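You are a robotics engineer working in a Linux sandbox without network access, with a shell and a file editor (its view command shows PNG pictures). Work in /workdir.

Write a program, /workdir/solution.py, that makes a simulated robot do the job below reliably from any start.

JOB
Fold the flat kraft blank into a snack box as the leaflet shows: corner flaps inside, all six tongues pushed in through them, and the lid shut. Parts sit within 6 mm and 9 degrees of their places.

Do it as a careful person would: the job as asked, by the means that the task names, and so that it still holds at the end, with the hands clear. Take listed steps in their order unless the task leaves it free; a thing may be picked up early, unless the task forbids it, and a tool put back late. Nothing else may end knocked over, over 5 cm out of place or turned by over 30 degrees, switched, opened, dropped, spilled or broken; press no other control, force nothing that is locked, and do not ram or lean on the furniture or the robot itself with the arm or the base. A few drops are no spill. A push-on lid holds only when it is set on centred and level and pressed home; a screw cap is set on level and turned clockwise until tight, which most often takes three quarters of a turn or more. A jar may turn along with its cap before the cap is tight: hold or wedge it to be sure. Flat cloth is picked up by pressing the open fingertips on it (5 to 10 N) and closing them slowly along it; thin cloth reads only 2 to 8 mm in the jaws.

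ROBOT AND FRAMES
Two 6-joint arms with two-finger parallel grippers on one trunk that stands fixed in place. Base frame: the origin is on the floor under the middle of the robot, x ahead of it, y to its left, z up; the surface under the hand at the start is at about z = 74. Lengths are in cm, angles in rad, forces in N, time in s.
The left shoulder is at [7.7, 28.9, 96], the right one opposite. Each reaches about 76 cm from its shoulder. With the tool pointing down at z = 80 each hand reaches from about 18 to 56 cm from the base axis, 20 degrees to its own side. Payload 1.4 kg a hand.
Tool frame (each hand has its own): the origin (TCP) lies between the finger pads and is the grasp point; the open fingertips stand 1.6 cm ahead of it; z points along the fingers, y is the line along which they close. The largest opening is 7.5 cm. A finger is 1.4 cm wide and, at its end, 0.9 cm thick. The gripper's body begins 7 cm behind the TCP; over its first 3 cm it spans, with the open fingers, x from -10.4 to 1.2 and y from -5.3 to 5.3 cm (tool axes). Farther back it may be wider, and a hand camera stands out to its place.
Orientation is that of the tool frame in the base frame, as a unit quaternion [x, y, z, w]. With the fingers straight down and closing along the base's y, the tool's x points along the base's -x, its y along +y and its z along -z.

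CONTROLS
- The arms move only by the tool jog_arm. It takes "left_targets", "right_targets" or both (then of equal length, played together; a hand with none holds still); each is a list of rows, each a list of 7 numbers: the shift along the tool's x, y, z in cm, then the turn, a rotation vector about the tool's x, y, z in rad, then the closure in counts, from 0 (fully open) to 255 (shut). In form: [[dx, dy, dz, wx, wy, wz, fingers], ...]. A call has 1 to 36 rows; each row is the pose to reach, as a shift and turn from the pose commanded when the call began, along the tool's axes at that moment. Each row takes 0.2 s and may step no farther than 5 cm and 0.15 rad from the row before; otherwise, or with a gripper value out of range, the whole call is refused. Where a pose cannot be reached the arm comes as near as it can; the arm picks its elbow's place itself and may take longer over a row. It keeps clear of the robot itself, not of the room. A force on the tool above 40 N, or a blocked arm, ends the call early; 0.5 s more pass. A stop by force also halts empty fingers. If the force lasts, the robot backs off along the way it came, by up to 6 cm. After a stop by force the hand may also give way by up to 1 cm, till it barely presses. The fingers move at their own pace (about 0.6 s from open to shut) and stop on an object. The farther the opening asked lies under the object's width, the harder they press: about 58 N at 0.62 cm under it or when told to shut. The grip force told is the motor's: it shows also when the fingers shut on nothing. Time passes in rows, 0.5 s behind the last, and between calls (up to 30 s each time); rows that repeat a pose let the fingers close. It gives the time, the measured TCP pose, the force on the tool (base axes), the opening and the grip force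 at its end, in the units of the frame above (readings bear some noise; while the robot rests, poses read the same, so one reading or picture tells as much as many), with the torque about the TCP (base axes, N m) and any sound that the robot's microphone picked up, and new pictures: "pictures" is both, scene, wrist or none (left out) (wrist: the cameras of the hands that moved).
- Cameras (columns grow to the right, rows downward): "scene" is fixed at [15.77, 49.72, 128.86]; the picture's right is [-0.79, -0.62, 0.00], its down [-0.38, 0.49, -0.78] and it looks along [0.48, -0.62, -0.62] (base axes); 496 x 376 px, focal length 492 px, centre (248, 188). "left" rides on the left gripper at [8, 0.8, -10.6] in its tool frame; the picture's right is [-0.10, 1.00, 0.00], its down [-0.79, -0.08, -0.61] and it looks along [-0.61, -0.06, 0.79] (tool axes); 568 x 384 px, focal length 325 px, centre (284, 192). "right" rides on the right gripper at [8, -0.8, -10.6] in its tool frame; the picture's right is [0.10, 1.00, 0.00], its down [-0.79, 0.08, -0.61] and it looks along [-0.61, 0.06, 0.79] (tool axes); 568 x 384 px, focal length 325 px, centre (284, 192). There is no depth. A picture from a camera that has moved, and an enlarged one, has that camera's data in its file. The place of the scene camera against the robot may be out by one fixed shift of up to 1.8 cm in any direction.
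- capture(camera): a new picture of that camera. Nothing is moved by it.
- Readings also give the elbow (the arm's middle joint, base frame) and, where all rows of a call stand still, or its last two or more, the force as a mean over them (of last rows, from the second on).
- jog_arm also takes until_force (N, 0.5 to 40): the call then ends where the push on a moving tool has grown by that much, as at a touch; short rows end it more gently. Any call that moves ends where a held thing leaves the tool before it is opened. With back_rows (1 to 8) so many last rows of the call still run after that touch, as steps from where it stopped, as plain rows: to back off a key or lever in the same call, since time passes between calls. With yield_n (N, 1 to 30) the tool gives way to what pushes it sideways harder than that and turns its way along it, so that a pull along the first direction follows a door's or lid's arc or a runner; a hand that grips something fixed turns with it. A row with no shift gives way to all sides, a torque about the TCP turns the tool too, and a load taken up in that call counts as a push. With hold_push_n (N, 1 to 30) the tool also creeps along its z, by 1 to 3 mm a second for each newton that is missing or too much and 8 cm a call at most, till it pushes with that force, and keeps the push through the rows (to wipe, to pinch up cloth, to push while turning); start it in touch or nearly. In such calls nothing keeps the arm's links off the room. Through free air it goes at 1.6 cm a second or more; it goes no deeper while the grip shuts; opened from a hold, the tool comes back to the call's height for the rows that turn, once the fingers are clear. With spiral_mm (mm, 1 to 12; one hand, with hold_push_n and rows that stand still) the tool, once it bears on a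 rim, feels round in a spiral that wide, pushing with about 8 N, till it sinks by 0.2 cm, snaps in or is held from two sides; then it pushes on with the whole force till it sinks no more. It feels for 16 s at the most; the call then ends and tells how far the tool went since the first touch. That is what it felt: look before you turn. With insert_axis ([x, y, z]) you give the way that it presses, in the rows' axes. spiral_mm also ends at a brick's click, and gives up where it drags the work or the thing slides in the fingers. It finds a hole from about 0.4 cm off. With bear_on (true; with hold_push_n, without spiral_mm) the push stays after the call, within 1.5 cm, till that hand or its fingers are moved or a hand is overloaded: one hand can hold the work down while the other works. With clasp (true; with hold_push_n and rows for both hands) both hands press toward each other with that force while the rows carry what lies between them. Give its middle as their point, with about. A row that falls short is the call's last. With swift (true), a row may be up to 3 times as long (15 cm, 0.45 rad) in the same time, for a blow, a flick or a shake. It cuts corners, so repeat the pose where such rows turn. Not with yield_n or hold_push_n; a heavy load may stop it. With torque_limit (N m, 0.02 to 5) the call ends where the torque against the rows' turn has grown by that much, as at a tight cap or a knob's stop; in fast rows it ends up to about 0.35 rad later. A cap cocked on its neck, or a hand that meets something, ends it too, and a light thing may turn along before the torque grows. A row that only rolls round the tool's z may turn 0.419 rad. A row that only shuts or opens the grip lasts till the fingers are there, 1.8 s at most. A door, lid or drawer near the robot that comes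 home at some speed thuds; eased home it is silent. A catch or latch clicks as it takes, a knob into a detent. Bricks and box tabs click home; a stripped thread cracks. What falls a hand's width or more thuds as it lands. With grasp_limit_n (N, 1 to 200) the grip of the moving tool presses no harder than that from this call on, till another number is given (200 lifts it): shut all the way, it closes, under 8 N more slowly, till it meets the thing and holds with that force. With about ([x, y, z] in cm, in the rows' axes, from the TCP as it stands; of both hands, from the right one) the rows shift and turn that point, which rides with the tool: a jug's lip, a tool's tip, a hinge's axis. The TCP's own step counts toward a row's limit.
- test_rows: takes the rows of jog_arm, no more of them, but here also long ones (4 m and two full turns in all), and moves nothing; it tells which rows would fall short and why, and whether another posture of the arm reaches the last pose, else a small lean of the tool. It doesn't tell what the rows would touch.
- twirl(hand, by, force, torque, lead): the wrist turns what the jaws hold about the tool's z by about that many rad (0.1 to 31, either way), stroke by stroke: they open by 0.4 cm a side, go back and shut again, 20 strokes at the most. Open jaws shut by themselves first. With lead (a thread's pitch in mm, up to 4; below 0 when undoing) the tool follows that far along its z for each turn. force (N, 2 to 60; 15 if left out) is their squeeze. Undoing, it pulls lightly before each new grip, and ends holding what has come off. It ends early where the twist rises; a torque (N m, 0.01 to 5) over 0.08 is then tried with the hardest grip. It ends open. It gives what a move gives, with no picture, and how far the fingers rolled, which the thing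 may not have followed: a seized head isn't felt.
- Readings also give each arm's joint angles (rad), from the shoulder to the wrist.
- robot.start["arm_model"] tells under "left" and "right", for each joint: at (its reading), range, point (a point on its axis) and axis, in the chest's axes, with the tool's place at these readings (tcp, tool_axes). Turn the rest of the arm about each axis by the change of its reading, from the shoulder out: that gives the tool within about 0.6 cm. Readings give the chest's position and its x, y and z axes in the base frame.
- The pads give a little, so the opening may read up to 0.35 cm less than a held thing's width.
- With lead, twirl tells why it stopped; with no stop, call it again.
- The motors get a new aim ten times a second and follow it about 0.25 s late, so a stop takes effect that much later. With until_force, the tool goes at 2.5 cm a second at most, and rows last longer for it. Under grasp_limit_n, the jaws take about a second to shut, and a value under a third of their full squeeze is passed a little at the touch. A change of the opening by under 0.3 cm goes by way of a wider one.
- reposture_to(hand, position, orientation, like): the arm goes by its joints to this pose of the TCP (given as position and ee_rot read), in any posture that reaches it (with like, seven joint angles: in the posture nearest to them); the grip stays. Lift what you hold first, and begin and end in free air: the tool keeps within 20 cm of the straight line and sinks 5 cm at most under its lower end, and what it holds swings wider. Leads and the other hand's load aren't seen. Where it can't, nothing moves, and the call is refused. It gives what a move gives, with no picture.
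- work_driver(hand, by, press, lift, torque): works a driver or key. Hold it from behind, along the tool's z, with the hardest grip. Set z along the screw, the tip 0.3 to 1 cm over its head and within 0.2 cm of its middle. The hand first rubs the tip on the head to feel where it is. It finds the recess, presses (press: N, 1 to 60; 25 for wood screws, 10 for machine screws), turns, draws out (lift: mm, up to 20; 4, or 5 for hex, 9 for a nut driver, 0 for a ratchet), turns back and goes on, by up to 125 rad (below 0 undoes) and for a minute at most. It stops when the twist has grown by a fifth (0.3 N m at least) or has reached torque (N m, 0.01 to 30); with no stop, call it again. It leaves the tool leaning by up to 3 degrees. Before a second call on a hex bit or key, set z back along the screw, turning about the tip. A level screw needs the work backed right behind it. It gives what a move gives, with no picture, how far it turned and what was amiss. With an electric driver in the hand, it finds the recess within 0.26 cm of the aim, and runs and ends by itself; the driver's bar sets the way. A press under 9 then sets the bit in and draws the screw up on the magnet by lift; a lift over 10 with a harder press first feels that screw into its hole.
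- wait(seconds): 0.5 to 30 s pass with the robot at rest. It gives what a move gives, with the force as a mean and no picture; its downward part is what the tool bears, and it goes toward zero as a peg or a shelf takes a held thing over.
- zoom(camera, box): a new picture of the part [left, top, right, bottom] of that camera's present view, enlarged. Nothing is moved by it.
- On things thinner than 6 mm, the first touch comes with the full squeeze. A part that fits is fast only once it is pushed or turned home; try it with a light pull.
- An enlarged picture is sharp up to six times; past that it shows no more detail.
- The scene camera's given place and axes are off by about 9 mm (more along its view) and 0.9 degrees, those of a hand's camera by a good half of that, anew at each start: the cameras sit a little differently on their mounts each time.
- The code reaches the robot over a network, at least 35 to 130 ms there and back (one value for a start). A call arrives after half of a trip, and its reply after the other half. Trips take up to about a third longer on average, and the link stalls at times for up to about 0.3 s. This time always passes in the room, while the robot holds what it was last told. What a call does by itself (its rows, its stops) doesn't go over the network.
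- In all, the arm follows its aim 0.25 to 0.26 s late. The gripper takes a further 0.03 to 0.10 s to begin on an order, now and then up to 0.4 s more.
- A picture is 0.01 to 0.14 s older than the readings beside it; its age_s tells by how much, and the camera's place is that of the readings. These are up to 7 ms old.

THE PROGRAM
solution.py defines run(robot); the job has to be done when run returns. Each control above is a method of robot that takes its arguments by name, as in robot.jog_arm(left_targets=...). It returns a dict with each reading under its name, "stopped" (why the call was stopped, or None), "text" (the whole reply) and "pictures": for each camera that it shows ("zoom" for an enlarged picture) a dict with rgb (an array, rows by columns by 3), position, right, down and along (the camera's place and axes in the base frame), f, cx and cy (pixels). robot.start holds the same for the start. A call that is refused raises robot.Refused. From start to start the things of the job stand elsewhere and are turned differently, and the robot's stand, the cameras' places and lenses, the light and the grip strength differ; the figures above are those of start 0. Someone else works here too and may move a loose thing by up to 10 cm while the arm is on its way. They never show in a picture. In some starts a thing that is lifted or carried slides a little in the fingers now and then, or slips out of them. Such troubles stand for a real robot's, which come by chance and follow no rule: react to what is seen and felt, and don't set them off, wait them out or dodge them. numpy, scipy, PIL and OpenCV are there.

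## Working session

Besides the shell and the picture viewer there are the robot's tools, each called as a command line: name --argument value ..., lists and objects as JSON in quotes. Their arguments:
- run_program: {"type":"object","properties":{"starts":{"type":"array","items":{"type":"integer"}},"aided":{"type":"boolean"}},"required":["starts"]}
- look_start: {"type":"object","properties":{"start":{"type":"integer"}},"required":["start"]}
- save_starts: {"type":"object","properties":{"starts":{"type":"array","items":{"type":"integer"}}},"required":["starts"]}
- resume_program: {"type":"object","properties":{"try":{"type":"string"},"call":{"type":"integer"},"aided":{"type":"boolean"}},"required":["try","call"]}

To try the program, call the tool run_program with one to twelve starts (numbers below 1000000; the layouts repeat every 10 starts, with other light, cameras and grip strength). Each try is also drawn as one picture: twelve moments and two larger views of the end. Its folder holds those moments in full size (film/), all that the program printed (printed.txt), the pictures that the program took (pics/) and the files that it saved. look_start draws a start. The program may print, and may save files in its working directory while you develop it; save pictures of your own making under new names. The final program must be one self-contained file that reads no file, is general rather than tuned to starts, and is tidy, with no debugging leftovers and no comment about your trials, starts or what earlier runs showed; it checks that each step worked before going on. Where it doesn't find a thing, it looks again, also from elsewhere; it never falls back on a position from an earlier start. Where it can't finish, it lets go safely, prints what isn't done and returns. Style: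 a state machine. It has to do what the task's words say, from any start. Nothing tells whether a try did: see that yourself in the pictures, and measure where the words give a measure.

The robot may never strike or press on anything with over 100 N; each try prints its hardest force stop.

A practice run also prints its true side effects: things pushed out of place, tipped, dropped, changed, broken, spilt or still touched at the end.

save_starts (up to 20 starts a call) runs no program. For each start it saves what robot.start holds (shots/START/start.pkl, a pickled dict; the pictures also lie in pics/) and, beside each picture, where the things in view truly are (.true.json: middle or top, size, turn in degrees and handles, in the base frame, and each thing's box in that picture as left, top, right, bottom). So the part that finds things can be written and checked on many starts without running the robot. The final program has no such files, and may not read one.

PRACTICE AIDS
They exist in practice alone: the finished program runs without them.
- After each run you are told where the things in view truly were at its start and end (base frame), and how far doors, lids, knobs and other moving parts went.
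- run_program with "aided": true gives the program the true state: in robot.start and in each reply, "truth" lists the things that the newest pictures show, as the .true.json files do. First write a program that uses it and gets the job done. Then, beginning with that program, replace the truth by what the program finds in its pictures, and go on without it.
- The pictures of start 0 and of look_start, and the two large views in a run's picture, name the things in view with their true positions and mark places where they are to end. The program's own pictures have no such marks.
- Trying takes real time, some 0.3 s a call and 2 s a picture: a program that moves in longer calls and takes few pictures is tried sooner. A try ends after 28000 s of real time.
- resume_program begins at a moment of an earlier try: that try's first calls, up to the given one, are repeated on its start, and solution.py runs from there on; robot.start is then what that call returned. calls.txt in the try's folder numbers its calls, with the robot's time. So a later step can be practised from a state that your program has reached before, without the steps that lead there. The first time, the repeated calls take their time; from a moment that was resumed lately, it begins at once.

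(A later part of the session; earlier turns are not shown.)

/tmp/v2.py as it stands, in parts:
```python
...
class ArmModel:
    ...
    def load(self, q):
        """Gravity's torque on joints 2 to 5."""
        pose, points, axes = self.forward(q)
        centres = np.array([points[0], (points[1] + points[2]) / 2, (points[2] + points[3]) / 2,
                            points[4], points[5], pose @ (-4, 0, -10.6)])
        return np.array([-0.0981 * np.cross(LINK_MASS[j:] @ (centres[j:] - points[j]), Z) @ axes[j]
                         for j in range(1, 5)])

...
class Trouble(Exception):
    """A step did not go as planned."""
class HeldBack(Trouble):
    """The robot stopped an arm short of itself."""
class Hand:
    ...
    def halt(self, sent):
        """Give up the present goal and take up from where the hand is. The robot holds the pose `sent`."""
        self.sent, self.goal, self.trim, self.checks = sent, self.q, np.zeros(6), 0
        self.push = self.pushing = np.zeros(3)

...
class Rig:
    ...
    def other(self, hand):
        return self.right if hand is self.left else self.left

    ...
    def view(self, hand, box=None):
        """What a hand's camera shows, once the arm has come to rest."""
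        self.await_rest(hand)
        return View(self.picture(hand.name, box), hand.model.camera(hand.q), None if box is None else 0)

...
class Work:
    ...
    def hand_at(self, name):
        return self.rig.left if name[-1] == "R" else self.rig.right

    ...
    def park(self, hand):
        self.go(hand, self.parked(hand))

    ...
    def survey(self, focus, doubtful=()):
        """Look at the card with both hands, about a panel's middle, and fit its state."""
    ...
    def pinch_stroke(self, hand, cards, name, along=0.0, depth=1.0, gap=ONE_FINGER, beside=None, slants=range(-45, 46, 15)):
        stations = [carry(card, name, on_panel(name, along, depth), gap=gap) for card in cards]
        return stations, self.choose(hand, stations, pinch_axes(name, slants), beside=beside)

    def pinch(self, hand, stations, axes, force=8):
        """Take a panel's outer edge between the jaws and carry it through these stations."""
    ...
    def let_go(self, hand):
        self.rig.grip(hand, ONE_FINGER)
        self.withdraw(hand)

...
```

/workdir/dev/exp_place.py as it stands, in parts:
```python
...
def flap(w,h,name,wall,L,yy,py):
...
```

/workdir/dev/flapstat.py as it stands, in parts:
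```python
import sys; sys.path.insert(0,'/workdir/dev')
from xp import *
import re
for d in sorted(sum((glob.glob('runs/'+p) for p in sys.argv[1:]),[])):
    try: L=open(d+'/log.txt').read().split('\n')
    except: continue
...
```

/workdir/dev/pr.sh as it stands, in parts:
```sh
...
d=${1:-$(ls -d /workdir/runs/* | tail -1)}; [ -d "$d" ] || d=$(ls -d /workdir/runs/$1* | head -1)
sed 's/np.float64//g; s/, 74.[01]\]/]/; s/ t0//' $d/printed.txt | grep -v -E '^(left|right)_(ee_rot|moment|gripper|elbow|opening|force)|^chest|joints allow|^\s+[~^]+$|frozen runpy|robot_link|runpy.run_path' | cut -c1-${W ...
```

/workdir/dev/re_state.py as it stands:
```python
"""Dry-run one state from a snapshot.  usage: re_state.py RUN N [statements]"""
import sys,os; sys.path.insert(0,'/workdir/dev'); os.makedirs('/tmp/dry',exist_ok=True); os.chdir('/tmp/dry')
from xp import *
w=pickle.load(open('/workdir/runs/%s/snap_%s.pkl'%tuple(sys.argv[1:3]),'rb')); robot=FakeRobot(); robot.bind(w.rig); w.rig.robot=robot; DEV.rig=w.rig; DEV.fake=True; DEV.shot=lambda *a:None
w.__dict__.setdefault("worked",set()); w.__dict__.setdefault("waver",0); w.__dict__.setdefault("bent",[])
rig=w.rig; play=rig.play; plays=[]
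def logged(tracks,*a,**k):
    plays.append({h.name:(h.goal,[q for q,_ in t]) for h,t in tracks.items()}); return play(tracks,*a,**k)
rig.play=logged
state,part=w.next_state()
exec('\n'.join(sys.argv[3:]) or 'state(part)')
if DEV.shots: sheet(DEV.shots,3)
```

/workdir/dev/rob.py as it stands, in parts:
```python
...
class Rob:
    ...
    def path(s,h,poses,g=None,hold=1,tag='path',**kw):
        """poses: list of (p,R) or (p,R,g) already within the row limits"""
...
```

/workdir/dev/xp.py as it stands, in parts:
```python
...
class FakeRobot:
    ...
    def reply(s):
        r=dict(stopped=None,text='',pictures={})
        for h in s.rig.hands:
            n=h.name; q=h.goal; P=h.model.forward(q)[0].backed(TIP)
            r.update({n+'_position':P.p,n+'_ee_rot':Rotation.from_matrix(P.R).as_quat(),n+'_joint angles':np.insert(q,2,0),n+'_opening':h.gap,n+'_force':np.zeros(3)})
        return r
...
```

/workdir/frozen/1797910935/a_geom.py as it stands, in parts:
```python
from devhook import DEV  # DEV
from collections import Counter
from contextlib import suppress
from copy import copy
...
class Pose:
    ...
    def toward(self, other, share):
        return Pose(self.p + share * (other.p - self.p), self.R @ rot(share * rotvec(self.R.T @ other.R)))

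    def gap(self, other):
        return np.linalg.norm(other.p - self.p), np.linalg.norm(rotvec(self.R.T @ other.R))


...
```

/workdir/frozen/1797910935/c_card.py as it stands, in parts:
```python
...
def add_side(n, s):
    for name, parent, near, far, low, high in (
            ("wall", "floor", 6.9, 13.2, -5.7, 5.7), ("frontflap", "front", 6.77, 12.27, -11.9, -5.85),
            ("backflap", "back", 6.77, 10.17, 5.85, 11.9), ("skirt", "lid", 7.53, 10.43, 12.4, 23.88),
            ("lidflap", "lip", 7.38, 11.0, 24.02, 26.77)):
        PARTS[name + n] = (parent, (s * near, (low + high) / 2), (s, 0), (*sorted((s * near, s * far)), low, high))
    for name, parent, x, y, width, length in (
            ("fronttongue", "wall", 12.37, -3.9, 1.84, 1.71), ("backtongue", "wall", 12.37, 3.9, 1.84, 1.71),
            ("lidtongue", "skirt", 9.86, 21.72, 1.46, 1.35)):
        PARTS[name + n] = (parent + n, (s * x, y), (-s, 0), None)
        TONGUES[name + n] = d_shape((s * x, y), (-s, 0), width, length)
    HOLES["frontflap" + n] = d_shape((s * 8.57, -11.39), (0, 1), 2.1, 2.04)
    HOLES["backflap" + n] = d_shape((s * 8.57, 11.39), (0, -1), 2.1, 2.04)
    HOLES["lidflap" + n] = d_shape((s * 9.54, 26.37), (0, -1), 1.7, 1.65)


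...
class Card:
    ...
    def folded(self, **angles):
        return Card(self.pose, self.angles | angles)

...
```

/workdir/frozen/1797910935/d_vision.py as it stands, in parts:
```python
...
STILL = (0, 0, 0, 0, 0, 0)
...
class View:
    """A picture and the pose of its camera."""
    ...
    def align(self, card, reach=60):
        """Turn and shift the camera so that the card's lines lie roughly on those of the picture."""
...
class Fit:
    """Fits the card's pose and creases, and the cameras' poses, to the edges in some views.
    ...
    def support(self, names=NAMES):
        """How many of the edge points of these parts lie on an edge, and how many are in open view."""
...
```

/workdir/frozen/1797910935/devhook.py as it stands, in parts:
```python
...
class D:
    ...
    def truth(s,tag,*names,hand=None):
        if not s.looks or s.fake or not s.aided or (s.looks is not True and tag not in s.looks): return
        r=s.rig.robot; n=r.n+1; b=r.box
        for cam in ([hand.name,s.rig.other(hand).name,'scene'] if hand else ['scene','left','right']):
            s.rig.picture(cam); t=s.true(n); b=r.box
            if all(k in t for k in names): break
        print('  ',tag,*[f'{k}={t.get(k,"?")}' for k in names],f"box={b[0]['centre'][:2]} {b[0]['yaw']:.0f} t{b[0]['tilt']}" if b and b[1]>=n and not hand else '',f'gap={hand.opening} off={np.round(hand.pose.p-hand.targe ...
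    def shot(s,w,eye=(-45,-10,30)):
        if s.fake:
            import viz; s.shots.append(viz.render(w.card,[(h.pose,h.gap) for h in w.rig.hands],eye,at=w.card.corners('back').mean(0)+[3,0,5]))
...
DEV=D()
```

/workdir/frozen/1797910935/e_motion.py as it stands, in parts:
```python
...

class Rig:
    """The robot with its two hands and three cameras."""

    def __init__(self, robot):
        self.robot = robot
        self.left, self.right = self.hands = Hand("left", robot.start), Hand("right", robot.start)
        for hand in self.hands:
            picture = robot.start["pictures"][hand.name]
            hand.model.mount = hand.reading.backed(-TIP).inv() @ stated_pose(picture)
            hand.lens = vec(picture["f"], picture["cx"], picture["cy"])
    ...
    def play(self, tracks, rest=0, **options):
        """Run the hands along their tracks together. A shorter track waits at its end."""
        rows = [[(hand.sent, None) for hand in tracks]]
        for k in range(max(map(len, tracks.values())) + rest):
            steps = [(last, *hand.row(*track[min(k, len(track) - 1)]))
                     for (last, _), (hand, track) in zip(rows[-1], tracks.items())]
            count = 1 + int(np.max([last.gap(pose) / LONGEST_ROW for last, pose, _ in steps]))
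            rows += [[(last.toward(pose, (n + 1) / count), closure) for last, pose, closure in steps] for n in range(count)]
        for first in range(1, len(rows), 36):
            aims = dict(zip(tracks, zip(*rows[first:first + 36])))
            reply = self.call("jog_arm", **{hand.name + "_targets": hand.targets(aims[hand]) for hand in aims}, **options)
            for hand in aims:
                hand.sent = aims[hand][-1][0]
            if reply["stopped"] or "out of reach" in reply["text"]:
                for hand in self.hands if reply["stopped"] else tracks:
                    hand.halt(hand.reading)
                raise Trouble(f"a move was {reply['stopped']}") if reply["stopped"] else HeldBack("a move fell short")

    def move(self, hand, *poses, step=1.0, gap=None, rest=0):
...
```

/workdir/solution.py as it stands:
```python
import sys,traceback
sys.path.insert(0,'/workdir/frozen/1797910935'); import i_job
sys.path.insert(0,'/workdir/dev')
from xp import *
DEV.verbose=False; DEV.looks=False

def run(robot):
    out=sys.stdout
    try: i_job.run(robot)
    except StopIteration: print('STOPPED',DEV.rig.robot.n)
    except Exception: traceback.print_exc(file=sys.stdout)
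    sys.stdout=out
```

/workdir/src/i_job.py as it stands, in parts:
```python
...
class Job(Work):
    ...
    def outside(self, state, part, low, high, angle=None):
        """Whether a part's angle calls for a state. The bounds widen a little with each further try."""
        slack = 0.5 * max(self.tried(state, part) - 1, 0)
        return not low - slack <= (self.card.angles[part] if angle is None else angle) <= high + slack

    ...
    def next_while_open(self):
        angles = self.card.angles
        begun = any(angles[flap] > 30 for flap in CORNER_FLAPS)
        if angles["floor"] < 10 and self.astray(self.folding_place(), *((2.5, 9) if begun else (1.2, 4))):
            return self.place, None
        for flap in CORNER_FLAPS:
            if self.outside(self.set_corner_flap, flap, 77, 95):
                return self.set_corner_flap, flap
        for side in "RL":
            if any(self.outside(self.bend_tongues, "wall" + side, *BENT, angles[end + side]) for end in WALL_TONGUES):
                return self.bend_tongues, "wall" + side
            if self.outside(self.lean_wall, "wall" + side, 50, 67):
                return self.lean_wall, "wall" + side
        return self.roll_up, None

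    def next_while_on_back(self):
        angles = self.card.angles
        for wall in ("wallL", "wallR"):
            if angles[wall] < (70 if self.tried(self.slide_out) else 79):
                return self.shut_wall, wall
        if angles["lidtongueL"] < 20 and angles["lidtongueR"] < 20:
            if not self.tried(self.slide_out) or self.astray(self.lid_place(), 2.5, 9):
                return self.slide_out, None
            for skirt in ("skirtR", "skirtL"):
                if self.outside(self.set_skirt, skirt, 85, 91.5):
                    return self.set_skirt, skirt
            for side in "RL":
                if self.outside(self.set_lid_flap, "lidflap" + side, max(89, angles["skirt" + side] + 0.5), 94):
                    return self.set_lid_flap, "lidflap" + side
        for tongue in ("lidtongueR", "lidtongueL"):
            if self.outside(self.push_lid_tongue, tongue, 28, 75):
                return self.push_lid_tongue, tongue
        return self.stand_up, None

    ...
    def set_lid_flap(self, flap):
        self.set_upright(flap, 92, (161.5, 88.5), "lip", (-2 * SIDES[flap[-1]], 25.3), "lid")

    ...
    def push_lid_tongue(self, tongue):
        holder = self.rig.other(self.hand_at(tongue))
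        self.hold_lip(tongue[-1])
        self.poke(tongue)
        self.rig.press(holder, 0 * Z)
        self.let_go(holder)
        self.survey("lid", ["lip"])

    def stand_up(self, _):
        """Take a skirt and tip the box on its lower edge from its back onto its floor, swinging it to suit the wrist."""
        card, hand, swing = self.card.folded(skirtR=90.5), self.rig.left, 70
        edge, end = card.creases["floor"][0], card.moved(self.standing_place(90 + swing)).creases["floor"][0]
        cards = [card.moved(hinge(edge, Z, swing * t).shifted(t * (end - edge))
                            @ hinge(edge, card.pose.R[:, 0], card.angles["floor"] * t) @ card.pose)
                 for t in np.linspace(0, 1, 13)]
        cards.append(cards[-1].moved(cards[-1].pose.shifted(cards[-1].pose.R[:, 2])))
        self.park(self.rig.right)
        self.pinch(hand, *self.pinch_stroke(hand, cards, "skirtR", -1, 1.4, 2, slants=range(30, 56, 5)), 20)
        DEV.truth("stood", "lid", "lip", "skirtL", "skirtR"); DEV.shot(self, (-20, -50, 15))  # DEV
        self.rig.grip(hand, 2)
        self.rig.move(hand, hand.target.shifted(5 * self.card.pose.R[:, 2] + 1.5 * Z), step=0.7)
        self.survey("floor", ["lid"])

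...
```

View /tmp/z.png

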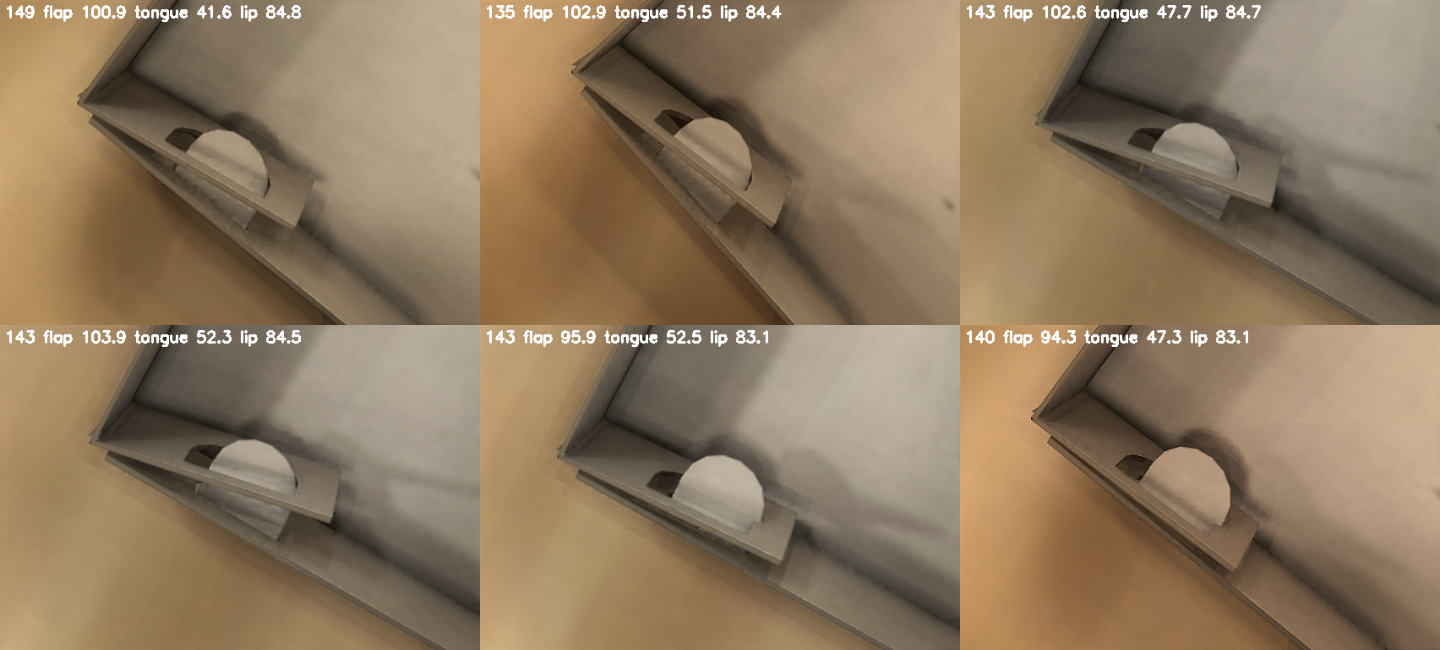

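```bash
cd /workdir; sed -n 75,160p src/c_card.py; cat > dev/ev_flap.py <<'E'
import sys; sys.path.insert(0,'/workdir/dev')
from xp import *
import d_vision as V
files=sorted(sum((glob.glob(f'runs/{p}*/zoom_lidtongue*.pkl') for p in sys.argv[1:]),[]))
for f in files:
    card,views,t=pickle.load(open(f,'rb')); s=f.split('lidtongue')[1][0]; flap='lidflap'+s; skirt='skirt'+s
    if flap not in t or card.angles['lip']<75: continue
    rgb,fo,centre,prior=views[0]; view=View(dict(rgb=rgb,f=fo,cx=centre[0]+.5,cy=centre[1]+.5),prior,0)
    view.align(card)
    fits=[Fit(card.folded(**{flap:a}),[view],STILL,dict.fromkeys((skirt,flap,'lip'),3),(0.3,0.3,0.3,1,1,1),(20,14,10,7,5)) for a in (card.angles[flap],92,97,102,107)]
    best=max(fits[1:],key=Fit.merit)
    print(f[5:].replace('_start','/').replace('zoom_lidtongue','')[:-4].ljust(16),'true %.1f sk %s'%(t[flap],t.get(skirt)),'prior %.1f'%card.angles[flap],'best %.1f sk %.1f'%(best.card.angles[flap],best.card.angles[skirt]),'err %.1f'%(best.card.angles[flap]-t[flap]),[(round(x.card.angles[flap]),*x.support()) for x in fits])
E
python3 dev/ev_flap.py 089 088 2>&1 | sed 's/np.float64//g'
```

```text
    def nested(self):
        """The card with each flap kept inside the side wall or the skirt that stands over it."""
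        angles = dict(self.angles)
        for side, (flap, cover, *others) in product(SIDES, (("frontflap", "wall", "floor", "front"),
                                                            ("backflap", "wall", "floor"), ("lidflap", "skirt", "lip"))):
            if min(angles[name] for name in (cover + side, *others)) > 75:
                angles[flap + side], angles[cover + side] = max(angles[flap + side], 90), min(angles[cover + side], 90.5)
        return self if angles == self.angles else Card(self.pose, angles)

    def upright(self):
        """Whether the box stands on its floor, rather than lying on its back wall."""
        return self.pose.R[2, 1] > 0.7

    def at(self, name, point, off=0.0):
        """Where a point of a part is, or a point so far off its inner face."""
        return self.frames[name] @ (*point, off)

    def corners(self, name):
        x0, x1, y0, y1 = PARTS[name][3]
        return self.frames[name] @ [(x0, y0, 0), (x1, y0, 0), (x1, y1, 0), (x0, y1, 0)]

    def hides(self, eye, points, margin=0.12):
        """Which points lie behind a panel, seen from the eye."""
        hidden = np.zeros(len(points), bool)
        for name in PANELS:
            x0, x1, y0, y1 = PARTS[name][3]
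            back = self.frames[name].inv()
            start, ends = back @ eye, back @ points
            crossing = (start[2] * ends[:, 2] < 0) & (np.abs(ends[:, 2]) > 0.06)
            share = start[2] / np.where(crossing, start[2] - ends[:, 2], 1)
            x, y = (start[:2] + (ends[:, :2] - start[:2]) * share[:, None]).T
            hidden |= crossing & (x > x0 - margin) & (x < x1 + margin) & (y > y0 - margin) & (y < y1 + margin)
        return hidden

    def edge_points(self):
        """Points along all edges and creases, and the direction of the line at each."""
        R = np.array([self.frames[name].R for name in NAMES])[EDGE_PART]
        p = np.array([self.frames[name].p for name in NAMES])[EDGE_PART]
        return np.einsum("nij,nj->ni", R, EDGE_POINT) + p, np.einsum("nij,nj->ni", R, EDGE_WAY)

    def free_edges(self):
        """Which edge points show as a step in brightness rather than as a dark groove."""
        bent = np.array([self.angles[name] > (12 if name in TONGUES else 45) for name in NAMES])
        return (EDGE_KIND == RIM) | bent[EDGE_OWNER]


RIM, CREASE, SLIT = range(3)


def trace_edges():
    rows = []

    def line(name, a, b, kind, trim=0.0, owner=None):
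        a, b = vec(*a, 0), vec(*b, 0)
        length = np.linalg.norm(b - a) - 2 * trim
        count = max(1, round(length / 0.35))
        rows.extend((NAMES.index(name), NAMES.index(owner or name), kind,
                     *(a + unit(b - a) * (trim + (k + 0.5) * length / count)), *unit(b - a)) for k in range(count))

    def on_crease(name, middle, axis):
        _, point, way, _ = PARTS[name]
        return way[axis] != 0 and abs(middle[axis] - point[axis]) < 0.01

    for name in PANELS:
        x0, x1, y0, y1 = PARTS[name][3]
        ring = [(x0, y0), (x1, y0), (x1, y1), (x0, y1), (x0, y0)]
        for a, b in zip(ring, ring[1:]):
            middle, axis = (vec(*a) + b) / 2, int(a[1] == b[1])
            if on_crease(name, middle, axis):
                line(name, a, b, CREASE, 0.12)
            elif not any(PARTS[child][0] == name and on_crease(child, middle, axis) for child in PANELS):
                line(name, a, b, RIM, 0.12)
    for name, outline in HOLES.items():
        for a, b in zip(outline, np.roll(outline, 1, 0)):
            line(name, a, b, RIM)
    for name, outline in TONGUES.items():
        for a, b in zip(outline, outline[1:]):
            line(name, a, b, SLIT)
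            line(PARTS[name][0], b, a, SLIT, owner=name)
    rows = np.array(rows)
    return *rows[:, :3].astype(int).T, rows[:, 3:6], rows[:, 6:]


EDGE_PART, EDGE_OWNER, EDGE_KIND, EDGE_POINT, EDGE_WAY = trace_edges()
088/130/L_712    true 94.3 sk 90.9 prior 93.7 best 92.8 sk 90.5 err -1.5 [(93, 76, 89), (93, 73, 89), (97, 69, 91), (102, 73, 96), (106, 76, 103)]
088/130/R_665    true 93.4 sk 90.9 prior 92.7 best 92.8 sk 90.5 err -0.6 [(93, 78, 89), (93, 76, 89), (96, 73, 89), (102, 73, 96), (106, 81, 103)]
088/131/L_915    true 93.3 sk 90.9 prior 93.1 best 94.6 sk 90.1 err 1.3 [(94, 88, 99), (92, 88, 98), (95, 89, 99), (100, 84, 104), (107, 93, 114)]
088/131/R_872    true 92.3 sk 89.4 prior 91.7 best 92.0 sk 89.5 err -0.3 [(92, 87, 95), (92, 87, 95), (95, 80, 97), (101, 87, 103), (106, 87, 110)]
088/132/L_839    true 93.9 sk 88.7 prior 93.2 best 100.4 sk 90.0 err 6.5 [(93, 88, 97), (92, 88, 97), (95, 90, 99), (100, 98, 105), (107, 98, 112)]
088/132/R_794    true 93.0 sk 90.9 prior 91.3 best 92.7 sk 90.5 err -0.3 [(93, 90, 95), (93, 90, 95), (96, 87, 98), (102, 90, 102), (106, 93, 108)]
088/133/L_847    true 92.5 sk 87.9 prior 91.8 best 90.6 sk 87.7 err -1.9 [(91, 81, 96), (91, 81, 96), (97, 78, 99), (102, 74, 103), (106, 80, 109)]
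088/133/R_802    true 92.6 sk 89.7 prior 92.0 best 92.3 sk 88.0 err -0.3 [(92, 76, 85), (92, 76, 85), (95, 67, 87), (101, 64, 91), (107, 74, 99)]
088/134/L_815    true 93.4 sk 90.9 prior 93.6 best 94.1 sk 90.3 err 0.7 [(94, 83, 94), (92, 82, 95), (94, 85, 94), (102, 83, 102), (106, 89, 111)]
088/134/R_768    true 94.2 sk 90.9 prior 92.7 best 92.5 sk 90.5 err -1.7 [(94, 90, 96), (92, 88, 96), (96, 77, 99), (101, 83, 102), (107, 92, 111)]
088/135/L_836    true 102.9 sk 91.1 prior 103.0 best 102.9 sk 90.0 err -0.0 [(103, 95, 100), (91, 76, 87), (98, 79, 91), (103, 95, 100), (106, 94, 101)]
088/135/R_737    true 93.1 sk 90.7 prior 93.3 best 91.1 sk 89.9 err -2.0 [(92, 79, 89), (91, 77, 89), (95, 65, 89), (100, 75, 95), (106, 79, 104)]
088/136/L_1169   true 93.7 sk 90.9 prior 94.6 best 91.3 sk 90.5 err -2.4 [(94, 70, 89), (91, 71, 90), (95, 69, 89), (101, 73, 96), (106, 78, 105)]
088/136/R_1122   true 94.2 sk 90.9 prior 92.8 best 91.9 sk 88.6 err -2.3 [(94, 73, 89), (92, 73, 89), (95, 72, 92), (101, 67, 97), (106, 75, 103)]
088/137/L_949    true 94.7 sk 90.9 prior 96.4 best 91.6 sk 90.2 err -3.1 [(95, 75, 90), (92, 77, 89), (96, 76, 91), (102, 79, 96), (106, 76, 103)]
088/137/R_903    true 93.1 sk 90.8 prior 93.4 best 91.5 sk 90.5 err -1.6 [(93, 73, 91), (92, 74, 91), (96, 73, 94), (101, 73, 97), (106, 75, 106)]
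088/138/L_914    true 93.4 sk 87.7 prior 93.2 best 93.5 sk 86.5 err 0.1 [(94, 93, 97), (93, 93, 97), (95, 93, 97), (100, 84, 103), (105, 90, 107)]
088/138/L_961    true 94.2 sk 90.9 prior 95.9 best 93.0 sk 89.7 err -1.2 [(97, 78, 98), (93, 81, 97), (98, 82, 100), (103, 83, 105), (109, 82, 111)]
088/138/R_868    true 93.5 sk 90.9 prior 92.9 best 93.2 sk 90.5 err -0.3 [(93, 82, 89), (93, 85, 89), (96, 75, 89), (100, 76, 94), (106, 86, 104)]
088/139/L_990    true 93.8 sk 90.9 prior 94.2 best 91.5 sk 90.5 err -2.3 [(94, 74, 89), (91, 79, 89), (95, 75, 89), (100, 76, 96), (107, 86, 105)]
088/139/R_942    true 93.7 sk 90.1 prior 93.0 best 96.0 sk 90.3 err 2.3 [(93, 78, 89), (91, 75, 90), (96, 77, 92), (101, 71, 94), (106, 75, 105)]
089/140/L_734    true 94.3 sk 90.9 prior 96.4 best 91.2 sk 90.3 err -3.1 [(95, 78, 90), (91, 81, 90), (95, 79, 90), (101, 82, 95), (107, 89, 104)]
089/140/R_689    true 95.5 sk 90.9 prior 91.4 best 92.0 sk 90.5 err -3.5 [(92, 78, 89), (92, 78, 89), (97, 68, 92), (102, 70, 97), (106, 78, 105)]
089/141/L_868    true 93.6 sk 90.9 prior 96.4 best 96.8 sk 90.5 err 3.2 [(96, 93, 103), (92, 91, 100), (97, 95, 103), (101, 94, 106), (107, 91, 115)]
089/141/R_822    true 94.1 sk 90.6 prior 93.6 best 92.0 sk 90.4 err -2.1 [(94, 87, 96), (92, 88, 96), (96, 87, 99), (100, 83, 101), (106, 91, 110)]
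089/142/L_759    true 95.0 sk 90.9 prior 96.3 best 91.3 sk 89.5 err -3.7 [(95, 81, 98), (91, 86, 99), (95, 83, 98), (101, 74, 104), (107, 89, 112)]
089/142/R_711    true 93.4 sk 90.9 prior 90.6 best 106.1 sk 90.5 err 12.7 [(91, 88, 96), (92, 87, 95), (96, 85, 99), (100, 86, 100), (106, 101, 110)]
089/143/L_868    true 102.6 sk 91.0 prior 90.0 best 97.1 sk 90.5 err -5.5 [(90, 80, 99), (91, 78, 97), (97, 83, 102), (102, 77, 104), (108, 80, 111)]
089/143/L_912    true 103.9 sk 91.1 prior 90.0 best 106.3 sk 90.5 err 2.4 [(90, 79, 96), (92, 77, 94), (97, 74, 92), (102, 83, 96), (106, 91, 108)]
089/143/L_959    true 95.9 sk 90.5 prior 91.4 best 93.0 sk 90.5 err -2.9 [(93, 81, 96), (93, 84, 97), (99, 75, 99), (102, 79, 104), (106, 81, 111)]
089/143/R_819    true 93.8 sk 90.8 prior 93.8 best 91.9 sk 90.5 err -1.9 [(93, 65, 85), (92, 68, 84), (96, 63, 87), (101, 65, 90), (107, 64, 99)]
089/144/L_840    true 92.9 sk 90.9 prior 96.1 best 102.0 sk 90.5 err 9.1 [(97, 78, 98), (92, 79, 96), (97, 78, 98), (102, 87, 102), (107, 87, 108)]
089/144/R_795    true 91.5 sk 89.2 prior 91.1 best 91.1 sk 89.4 err -0.4 [(91, 85, 95), (91, 86, 95), (96, 76, 96), (100, 83, 102), (105, 74, 110)]
089/145/L_790    true 93.7 sk 90.9 prior 96.8 best 107.7 sk 90.5 err 14.0 [(97, 82, 100), (91, 81, 98), (97, 80, 100), (103, 82, 105), (108, 94, 112)]
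089/145/R_747    true 94.3 sk 90.2 prior 91.2 best 92.1 sk 89.3 err -2.2 [(93, 77, 90), (92, 80, 91), (98, 77, 94), (102, 71, 99), (107, 74, 106)]
089/146/L_737    true 93.1 sk 90.9 prior 93.1 best 91.3 sk 90.4 err -1.8 [(94, 74, 88), (91, 78, 90), (98, 70, 91), (101, 75, 96), (106, 75, 104)]
089/146/R_695    true 93.4 sk 90.9 prior 92.5 best 100.9 sk 89.0 err 7.5 [(93, 81, 89), (93, 83, 89), (95, 77, 92), (101, 88, 97), (106, 86, 103)]
089/147/L_861    true 94.3 sk 90.9 prior 94.2 best 97.2 sk 90.2 err 2.9 [(95, 76, 89), (92, 75, 89), (97, 78, 90), (102, 69, 96), (107, 76, 104)]
089/147/R_813    true 93.2 sk 89.2 prior 92.1 best 92.2 sk 89.1 err -1.0 [(93, 74, 89), (92, 81, 89), (96, 78, 92), (102, 75, 97), (106, 83, 103)]
089/148/L_897    true 93.0 sk 90.9 prior 95.0 best 93.2 sk 90.5 err 0.2 [(95, 86, 97), (93, 84, 96), (98, 82, 99), (103, 87, 106), (108, 92, 112)]
089/148/R_849    true 94.0 sk 89.8 prior 93.9 best 91.6 sk 89.6 err -2.4 [(94, 77, 85), (92, 77, 86), (96, 75, 89), (100, 73, 92), (106, 82, 101)]
089/149/L_984    true 100.9 sk 91.0 prior 101.5 best 107.3 sk 90.4 err 6.4 [(101, 86, 97), (91, 74, 91), (98, 79, 94), (101, 86, 97), (107, 91, 105)]
089/149/R_938    true 93.4 sk 90.8 prior 93.3 best 93.1 sk 90.5 err -0.3 [(93, 77, 88), (93, 78, 88), (96, 74, 90), (100, 72, 94), (106, 69, 101)]
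```

```bash
cd /workdir; cp -r src dev/src_v2b; python3 - <<'E'
import sys; sys.path.insert(0,'dev'); from ed import sub
sub('a','''from collections import Counter
''','''import re
from collections import Counter
''')
sub('e','''            if reply["stopped"] or "out of reach" in reply["text"]:
                for hand in self.hands if reply["stopped"] else tracks:
                    hand.halt(hand.reading)
                raise Trouble(f"a move was {reply['stopped']}") if reply["stopped"] else HeldBack("a move fell short")
''','''            if reply["stopped"]:
                for hand in self.hands:
                    hand.halt(hand.reading)
                raise Trouble(f"a move was {reply['stopped']}")
            if "out of reach" in reply["text"]:
                for k, hand in enumerate(tracks):
                    hand.halt(last_aim(hand, [row[k][0] for row in rows[first - 1:first + 36]], reply["text"]))
                raise HeldBack("a move fell short")
''')
sub('e','''class Rig:
''','''def last_aim(hand, poses, text):
    """The pose that the robot holds for a hand after a call that fell short. The poses are its start and its rows."""
    row, short = re.search(r"row (\\d+)", text), re.search(hand.name + r" hand out of reach.*short by ([\\d.]+) cm", text)
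    if not row or not 0 < int(row[1]) < len(poses):
        return hand.reading
    before, asked = poses[int(row[1]) - 1:int(row[1]) + 1]
    return asked.toward(before, min(float(short[1]) / (asked.gap(before)[0] + 0.01), 2) if short else 0)


class Rig:
''')
sub('i','''max(89, angles["skirt" + side] + 0.5), 94):''','''max(89, angles["skirt" + side] + 0.5), 96.5):''')
sub('i','''(161.5, 88.5)''','''(161.5, 91.5)''')
sub('i','''        for tongue in ("lidtongueR", "lidtongueL"):
            if self.outside(self.push_lid_tongue, tongue, 28, 75):
                return self.push_lid_tongue, tongue
''','''        for side in "RL":
            if self.outside(self.push_lid_tongue, "lidtongue" + side, 28, 75):
                return self.push_lid_tongue, "lidtongue" + side
            if self.outside(self.tuck_lid_flap, "lidflap" + side, 0, 98):
                return self.tuck_lid_flap, "lidflap" + side
''')
sub('i','''        self.let_go(holder)
        self.survey("lid", ["lip"])
''','''        self.let_go(holder)
        self.survey("lid", ["lip"])
        if self.card.angles["lip"] > 75:
            self.tuck_lid_flap("lidflap" + tongue[-1])

    def tuck_lid_flap(self, flap):
        """Pinch the end of a lid flap against its skirt. A flap that its tongue drags inward would land on the wall."""
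        hand, skirt = self.hand_at(flap), "skirt" + flap[-1]
        card = self.card.folded(**{skirt: 90, flap: 92})
        self.park(self.rig.other(hand))
        DEV.truth("untucked", "lip", skirt, flap, "lidtongue" + flap[-1], hand=hand)  # DEV
        self.pinch(hand, *self.pinch_stroke(hand, [card], skirt, 2.4, 0.7, 4, slants=(-15, 0, 15)), 10)
        DEV.truth("pinched", "lip", skirt, flap, "lidtongue" + flap[-1], hand=hand); DEV.shot(self)  # DEV
        self.let_go(hand)
        DEV.truth("tuckedlid", "lip", skirt, flap, "lidtongue" + flap[-1], hand=hand)  # DEV
        self.survey("lid")
''')
E
grep -n "toward" -A4 src/a_geom.py | head -20; python3 dev/re_state.py 089_start149 984 'DEV.shot=type(DEV).shot.__get__(DEV); w.tuck_lid_flap("lidflapL"); w.tuck_lid_flap("lidflapR")' 2>&1 | tail -5; grep -n "def sheet" -A8 dev/*.py
```

```text
72:    def toward(self, other, share):
73-        return Pose(self.p + share * (other.p - self.p), self.R @ rot(share * rotvec(self.R.T @ other.R)))
74-
75-    def gap(self, other):
76-        return np.linalg.norm(other.p - self.p), np.linalg.norm(rotvec(self.R.T @ other.R))
   choose L (-65, 78, 0) -0.3/-4.2
   choose R (-65, 62, 0) -0.1/-3.2
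   choose L (2, 75, 0) 1.4/0.4
   choose L (-65, 78, 0) -0.3/-4.2
   choose R (-65, 62, 0) -0.1/-3.2
dev/viz.py:31:def sheet(ims,cols,name='/tmp/v.png'):
dev/viz.py-32-    ims=list(ims)+[np.full_like(ims[0],255)]*(-len(ims)%cols)
dev/viz.py-33-    save(name,np.vstack([np.hstack(ims[i:i+cols]) for i in range(0,len(ims),cols)]))
dev/viz.py-34-def descr(R,C=None):
dev/viz.py-35-    R=R if C is None else C.R.T@R
dev/viz.py-36-    z=R[:,2]; return 'az%.0f el%.0f x%s'%(np.degrees(np.arctan2(z[1],z[0])),np.degrees(np.arcsin(-z[2])),R[:,0].round(1))
dev/viz.py-37-class FakeHand:
dev/viz.py-38-    def __init__(s,name): s.name=name; s.model=ArmModel(1 if name=='left' else -1)
```

```bash
cd /workdir; python3 dev/re_state.py 089_start149 984 'DEV.shot=lambda w,*a: type(DEV).shot(DEV,w,(-18,-14,14)); w.tuck_lid_flap("lidflapL"); w.tuck_lid_flap("lidflapR")' 2>&1 | grep choose; cat dev/viz.py | head -30
```

```text
   choose R (-2, 75, 0) 1.4/0.4
   choose L (-65, 78, 0) -0.3/-4.2
   choose R (-65, 62, 0) -0.1/-3.2
   choose L (2, 75, 0) 1.4/0.4
   choose L (-65, 78, 0) -0.3/-4.2
   choose R (-65, 62, 0) -0.1/-3.2
"""Tiny painter's-algorithm renderer of the planned scene."""
from devkit import *
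from g_plan import *
def boxfaces(low,high,P):
    c=np.array([[(low,high)[i][0],(low,high)[j][1],(low,high)[k][2]] for i in (0,1) for j in (0,1) for k in (0,1)],float); c=P@c
    return [c[list(f)] for f in ((0,1,3,2),(4,5,7,6),(0,1,5,4),(2,3,7,6),(0,2,6,4),(1,3,7,5))]
def handfaces(P,gap):
    out=[]
    for s in (-1,1):
        for x0,x1,t,z0,z1 in FINGER_STEPS+((-.7,.7,.9,-1.3,0),): out+=boxfaces((x0,s*gap/2,z0),(x1,s*(gap/2+t),z1),P)
    for x0,x1,h,z0,z1 in BODY_BLOCKS: out+=boxfaces((x0,-h,z0),(x1,h,z1),P)
    return out
def render(card,hands,eye,at=None,size=(420,340),f=620,extra=()):
    at=card.pose.p+[0,0,5] if at is None else at; eye=at+np.array(eye,float)
    R=aim(at-eye,y=-Z+1e-3*X); W,H=size
    im=np.full((H,W,3),255,np.uint8); zb=np.full((H,W),1e9); ids=np.zeros((H,W),int)
    faces=[(card.corners(n),(225,200,160)) for n in PANELS]+[(card.frames[n]@np.c_[o,np.full(len(o),s)],(250,120,60)) for n,o in TONGUES.items() for s in (-.03,.03)]+[(card.frames[n]@np.c_[o,np.full(len(o),s)],(90,60,30)) for n,o in HOLES.items() for s in (-.03,.03)]
    for k,(P,g) in enumerate(hands): faces+=[(fc,[(110,140,230),(120,200,120),(200,120,200)][k%3]) for fc in handfaces(P,g)]
    faces+=list(extra)
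    v,u=np.mgrid[:H,:W]; rays=np.stack([(u-W/2)/f,(v-H/2)/f,np.ones((H,W))],-1)
    for i,(c,col) in enumerate(faces):
        c=(c-eye)@R
        if c[:,2].min()<1: continue
        n=np.cross(c[1]-c[0],c[2]-c[1]); 
        if np.linalg.norm(n)<1e-9: continue
        n=unit(n); m=np.zeros((H,W),np.uint8); cv2.fillPoly(m,[np.round((c[:,:2]/c[:,2:]*f+[W/2,H/2])*16).astype(np.int32)],1,shift=4); m=m>0
        d=(c[0]@n)/(rays[m]@n+1e-12); ok=(d<zb[m])&(d>0); idx=tuple(a[ok] for a in np.nonzero(m))
        zb[idx]=d[ok]; ids[idx]=i+1; im[idx]=np.array(col)*(.55+.45*abs(n@unit([.3,-.5,.8])))
    e=(ids!=np.roll(ids,1,0))|(ids!=np.roll(ids,1,1)); im[e]=im[e]//2
    return im
```

View /tmp/v.png

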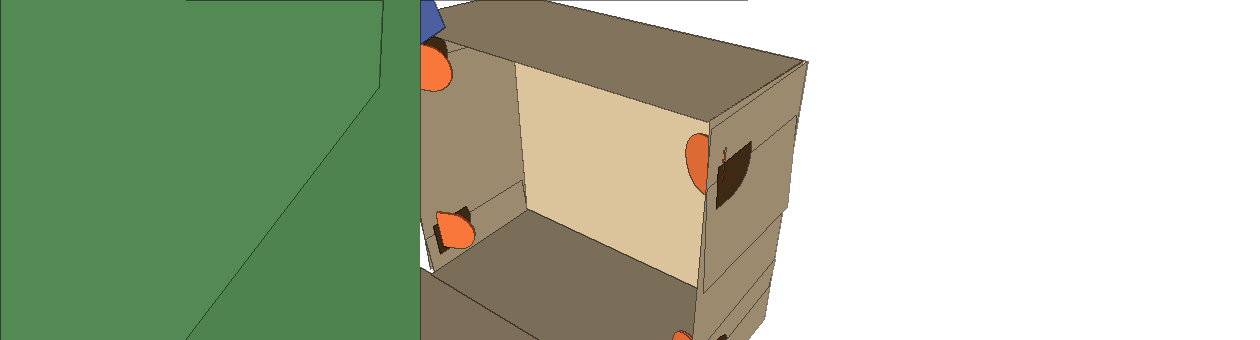

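```bash
cd /workdir; python3 - <<'E'
import sys; sys.path.insert(0,'dev'); from ed import sub
sub('i','''skirt, 2.4, 0.7, 4, slants=(-15, 0, 15)), 10)''','''skirt, 2.15, 0.7, 4, slants=(-25, 25)), 10)''')
E
python3 dev/re_state.py 089_start149 984 'import viz
def shot(w,*a):
    h=min(w.rig.hands,key=lambda h:h.pose.p[2]); s=h.model.side
    for eye,f in (((0,-s*12,2),900),((-8,s*40,14),520)): DEV.shots.append(viz.render(w.card,[(x.pose,0.3) for x in w.rig.hands],eye,at=h.pose.p+[0,0,0 if f>600 else 5],f=f))
DEV.shot=shot; w.tuck_lid_flap("lidflapL"); w.tuck_lid_flap("lidflapR"); sheet(DEV.shots,2); DEV.shots=[]' 2>&1 | grep choose
```

```text
   choose R (-2, 65, 0) -0.3/-1.1
   choose L (-65, 78, 0) -0.3/-4.2
   choose R (-65, 62, 0) -0.1/-3.2
   choose L (2, 65, 0) -0.3/-1.1
   choose L (-65, 78, 0) -0.3/-4.2
   choose R (-65, 62, 0) -0.1/-3.2
```

View /tmp/v.png

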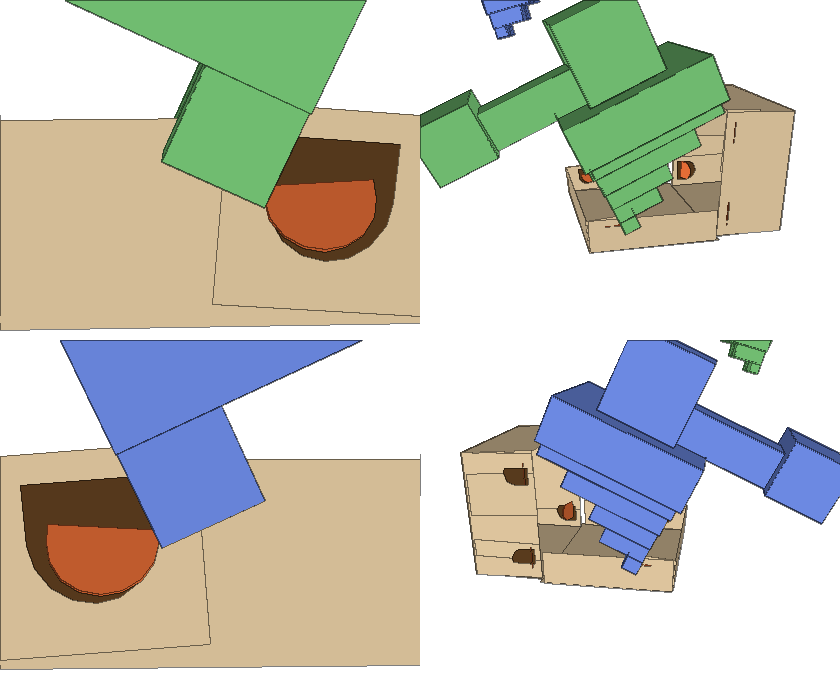

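```bash
cd /workdir; ls; ls src dev; sed -n 1,80p dev/build.py; cat dev/go.py
```

```text
dev
frozen
pics
runs
shots
solution.py
src
start0
dev:
__pycache__
an_cal.py
an_err.py
an_tip.py
build.py
clear_data.pkl
clear_samples.pkl
clearlib.py
conf.py
cr.py
des.py
devkit.py
dry.py
dry2.py
dry3.py
ed.py
ev_flap.py
ev_gauge.py
exp_flap.py
exp_hook.py
exp_latch.py
exp_place.py
exp_side.py
fit0.py
fit_clear.py
fit_clear2.py
flapstat.py
gen_clear.py
go.py
inside.py
kin.py
lg.sh
lt.py
model.py
mont.py
ops.py
pr.sh
prelude.py
re_seen.py
re_state.py
rob.py
s069.py
scan.py
seen.py
solution_v1.py
src_v2a
src_v2b
st.sh
tl.py
top.py
viz.py
xp.py

src:
__pycache__
a_geom.py
b_arm.py
c_card.py
d_vision.py
devhook.py
e_motion.py
f_calib.py
g_plan.py
h_work.py
i_job.py
"""Concatenate src into the single-file solution.  usage: build.py [out]"""
import glob,re,sys
HEAD='''"""Fold a flat kraft blank into a snack box with two arms.

The job is a state machine (class Job). A model of the card, with an angle for each crease, is fitted to the hands'
pictures after every step, and that state tells which step comes next or has to be made again:

  find, calibrate      find the blank, learn where the hands truly are, map the table
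  place                slide the blank to where both hands reach it
  set_corner_flap      stand the four corner flaps up
  bend_tongues         raise each side wall and bend its two tongues in
  check_tongue         measure a tongue that has been bent
  lean_wall, roll_up   lean the side walls out, and roll floor and front wall up between them
  shut_wall, slide_out shut the side walls, their tongues through the corner flaps, and squeeze them home
  set_skirt, set_lid_flap, push_lid_tongue
                       fold the lid's rim, its flaps inside, and push its two tongues in through them
  stand_up, tuck_flap  tip the box onto its floor and lay the front flaps against the side walls
  shut_lid, press_rim  shut the lid and press its rim home

Lengths are in cm, forces in N; angles of creases are in degrees.
"""
'''
parts=[]
for f in sorted(glob.glob('/workdir/src/[a-i]_*.py')):
    lines=[]
    for l in open(f).read().split('\n'):
        if l.endswith('# DEV'): continue
        if l.endswith('  # DEDENT'): l=l[4:-len('  # DEDENT')]
        lines.append(l)
    parts.append('\n'.join(lines).strip('\n'))
text=HEAD+'\n\n\n'.join(parts)+'\n'
assert 'DEV' not in text
out=sys.argv[1] if len(sys.argv)>1 else '/workdir/solution.py'
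open(out,'w').write(text); compile(text,out,'exec')
print(out,text.count('\n'),'lines; longest',max(map(len,text.split('\n'))))
"""Freeze src and write a dev solution.py.  usage: go.py [python statements run before the job]"""
import sys,shutil,os,time
d='/workdir/frozen/%d'%time.time(); shutil.copytree('/workdir/src',d,ignore=shutil.ignore_patterns('__pycache__'))
open('/workdir/solution.py','w').write(f'''import sys,traceback
sys.path.insert(0,{d!r}); import i_job
sys.path.insert(0,'/workdir/dev')
from xp import *
DEV.verbose=False; DEV.looks=False
{chr(10).join(sys.argv[1:])}
def run(robot):
    out=sys.stdout
    try: i_job.run(robot)
    except StopIteration: print('STOPPED',DEV.rig.robot.n)
    except Exception: traceback.print_exc(file=sys.stdout)
    sys.stdout=out
''')
```

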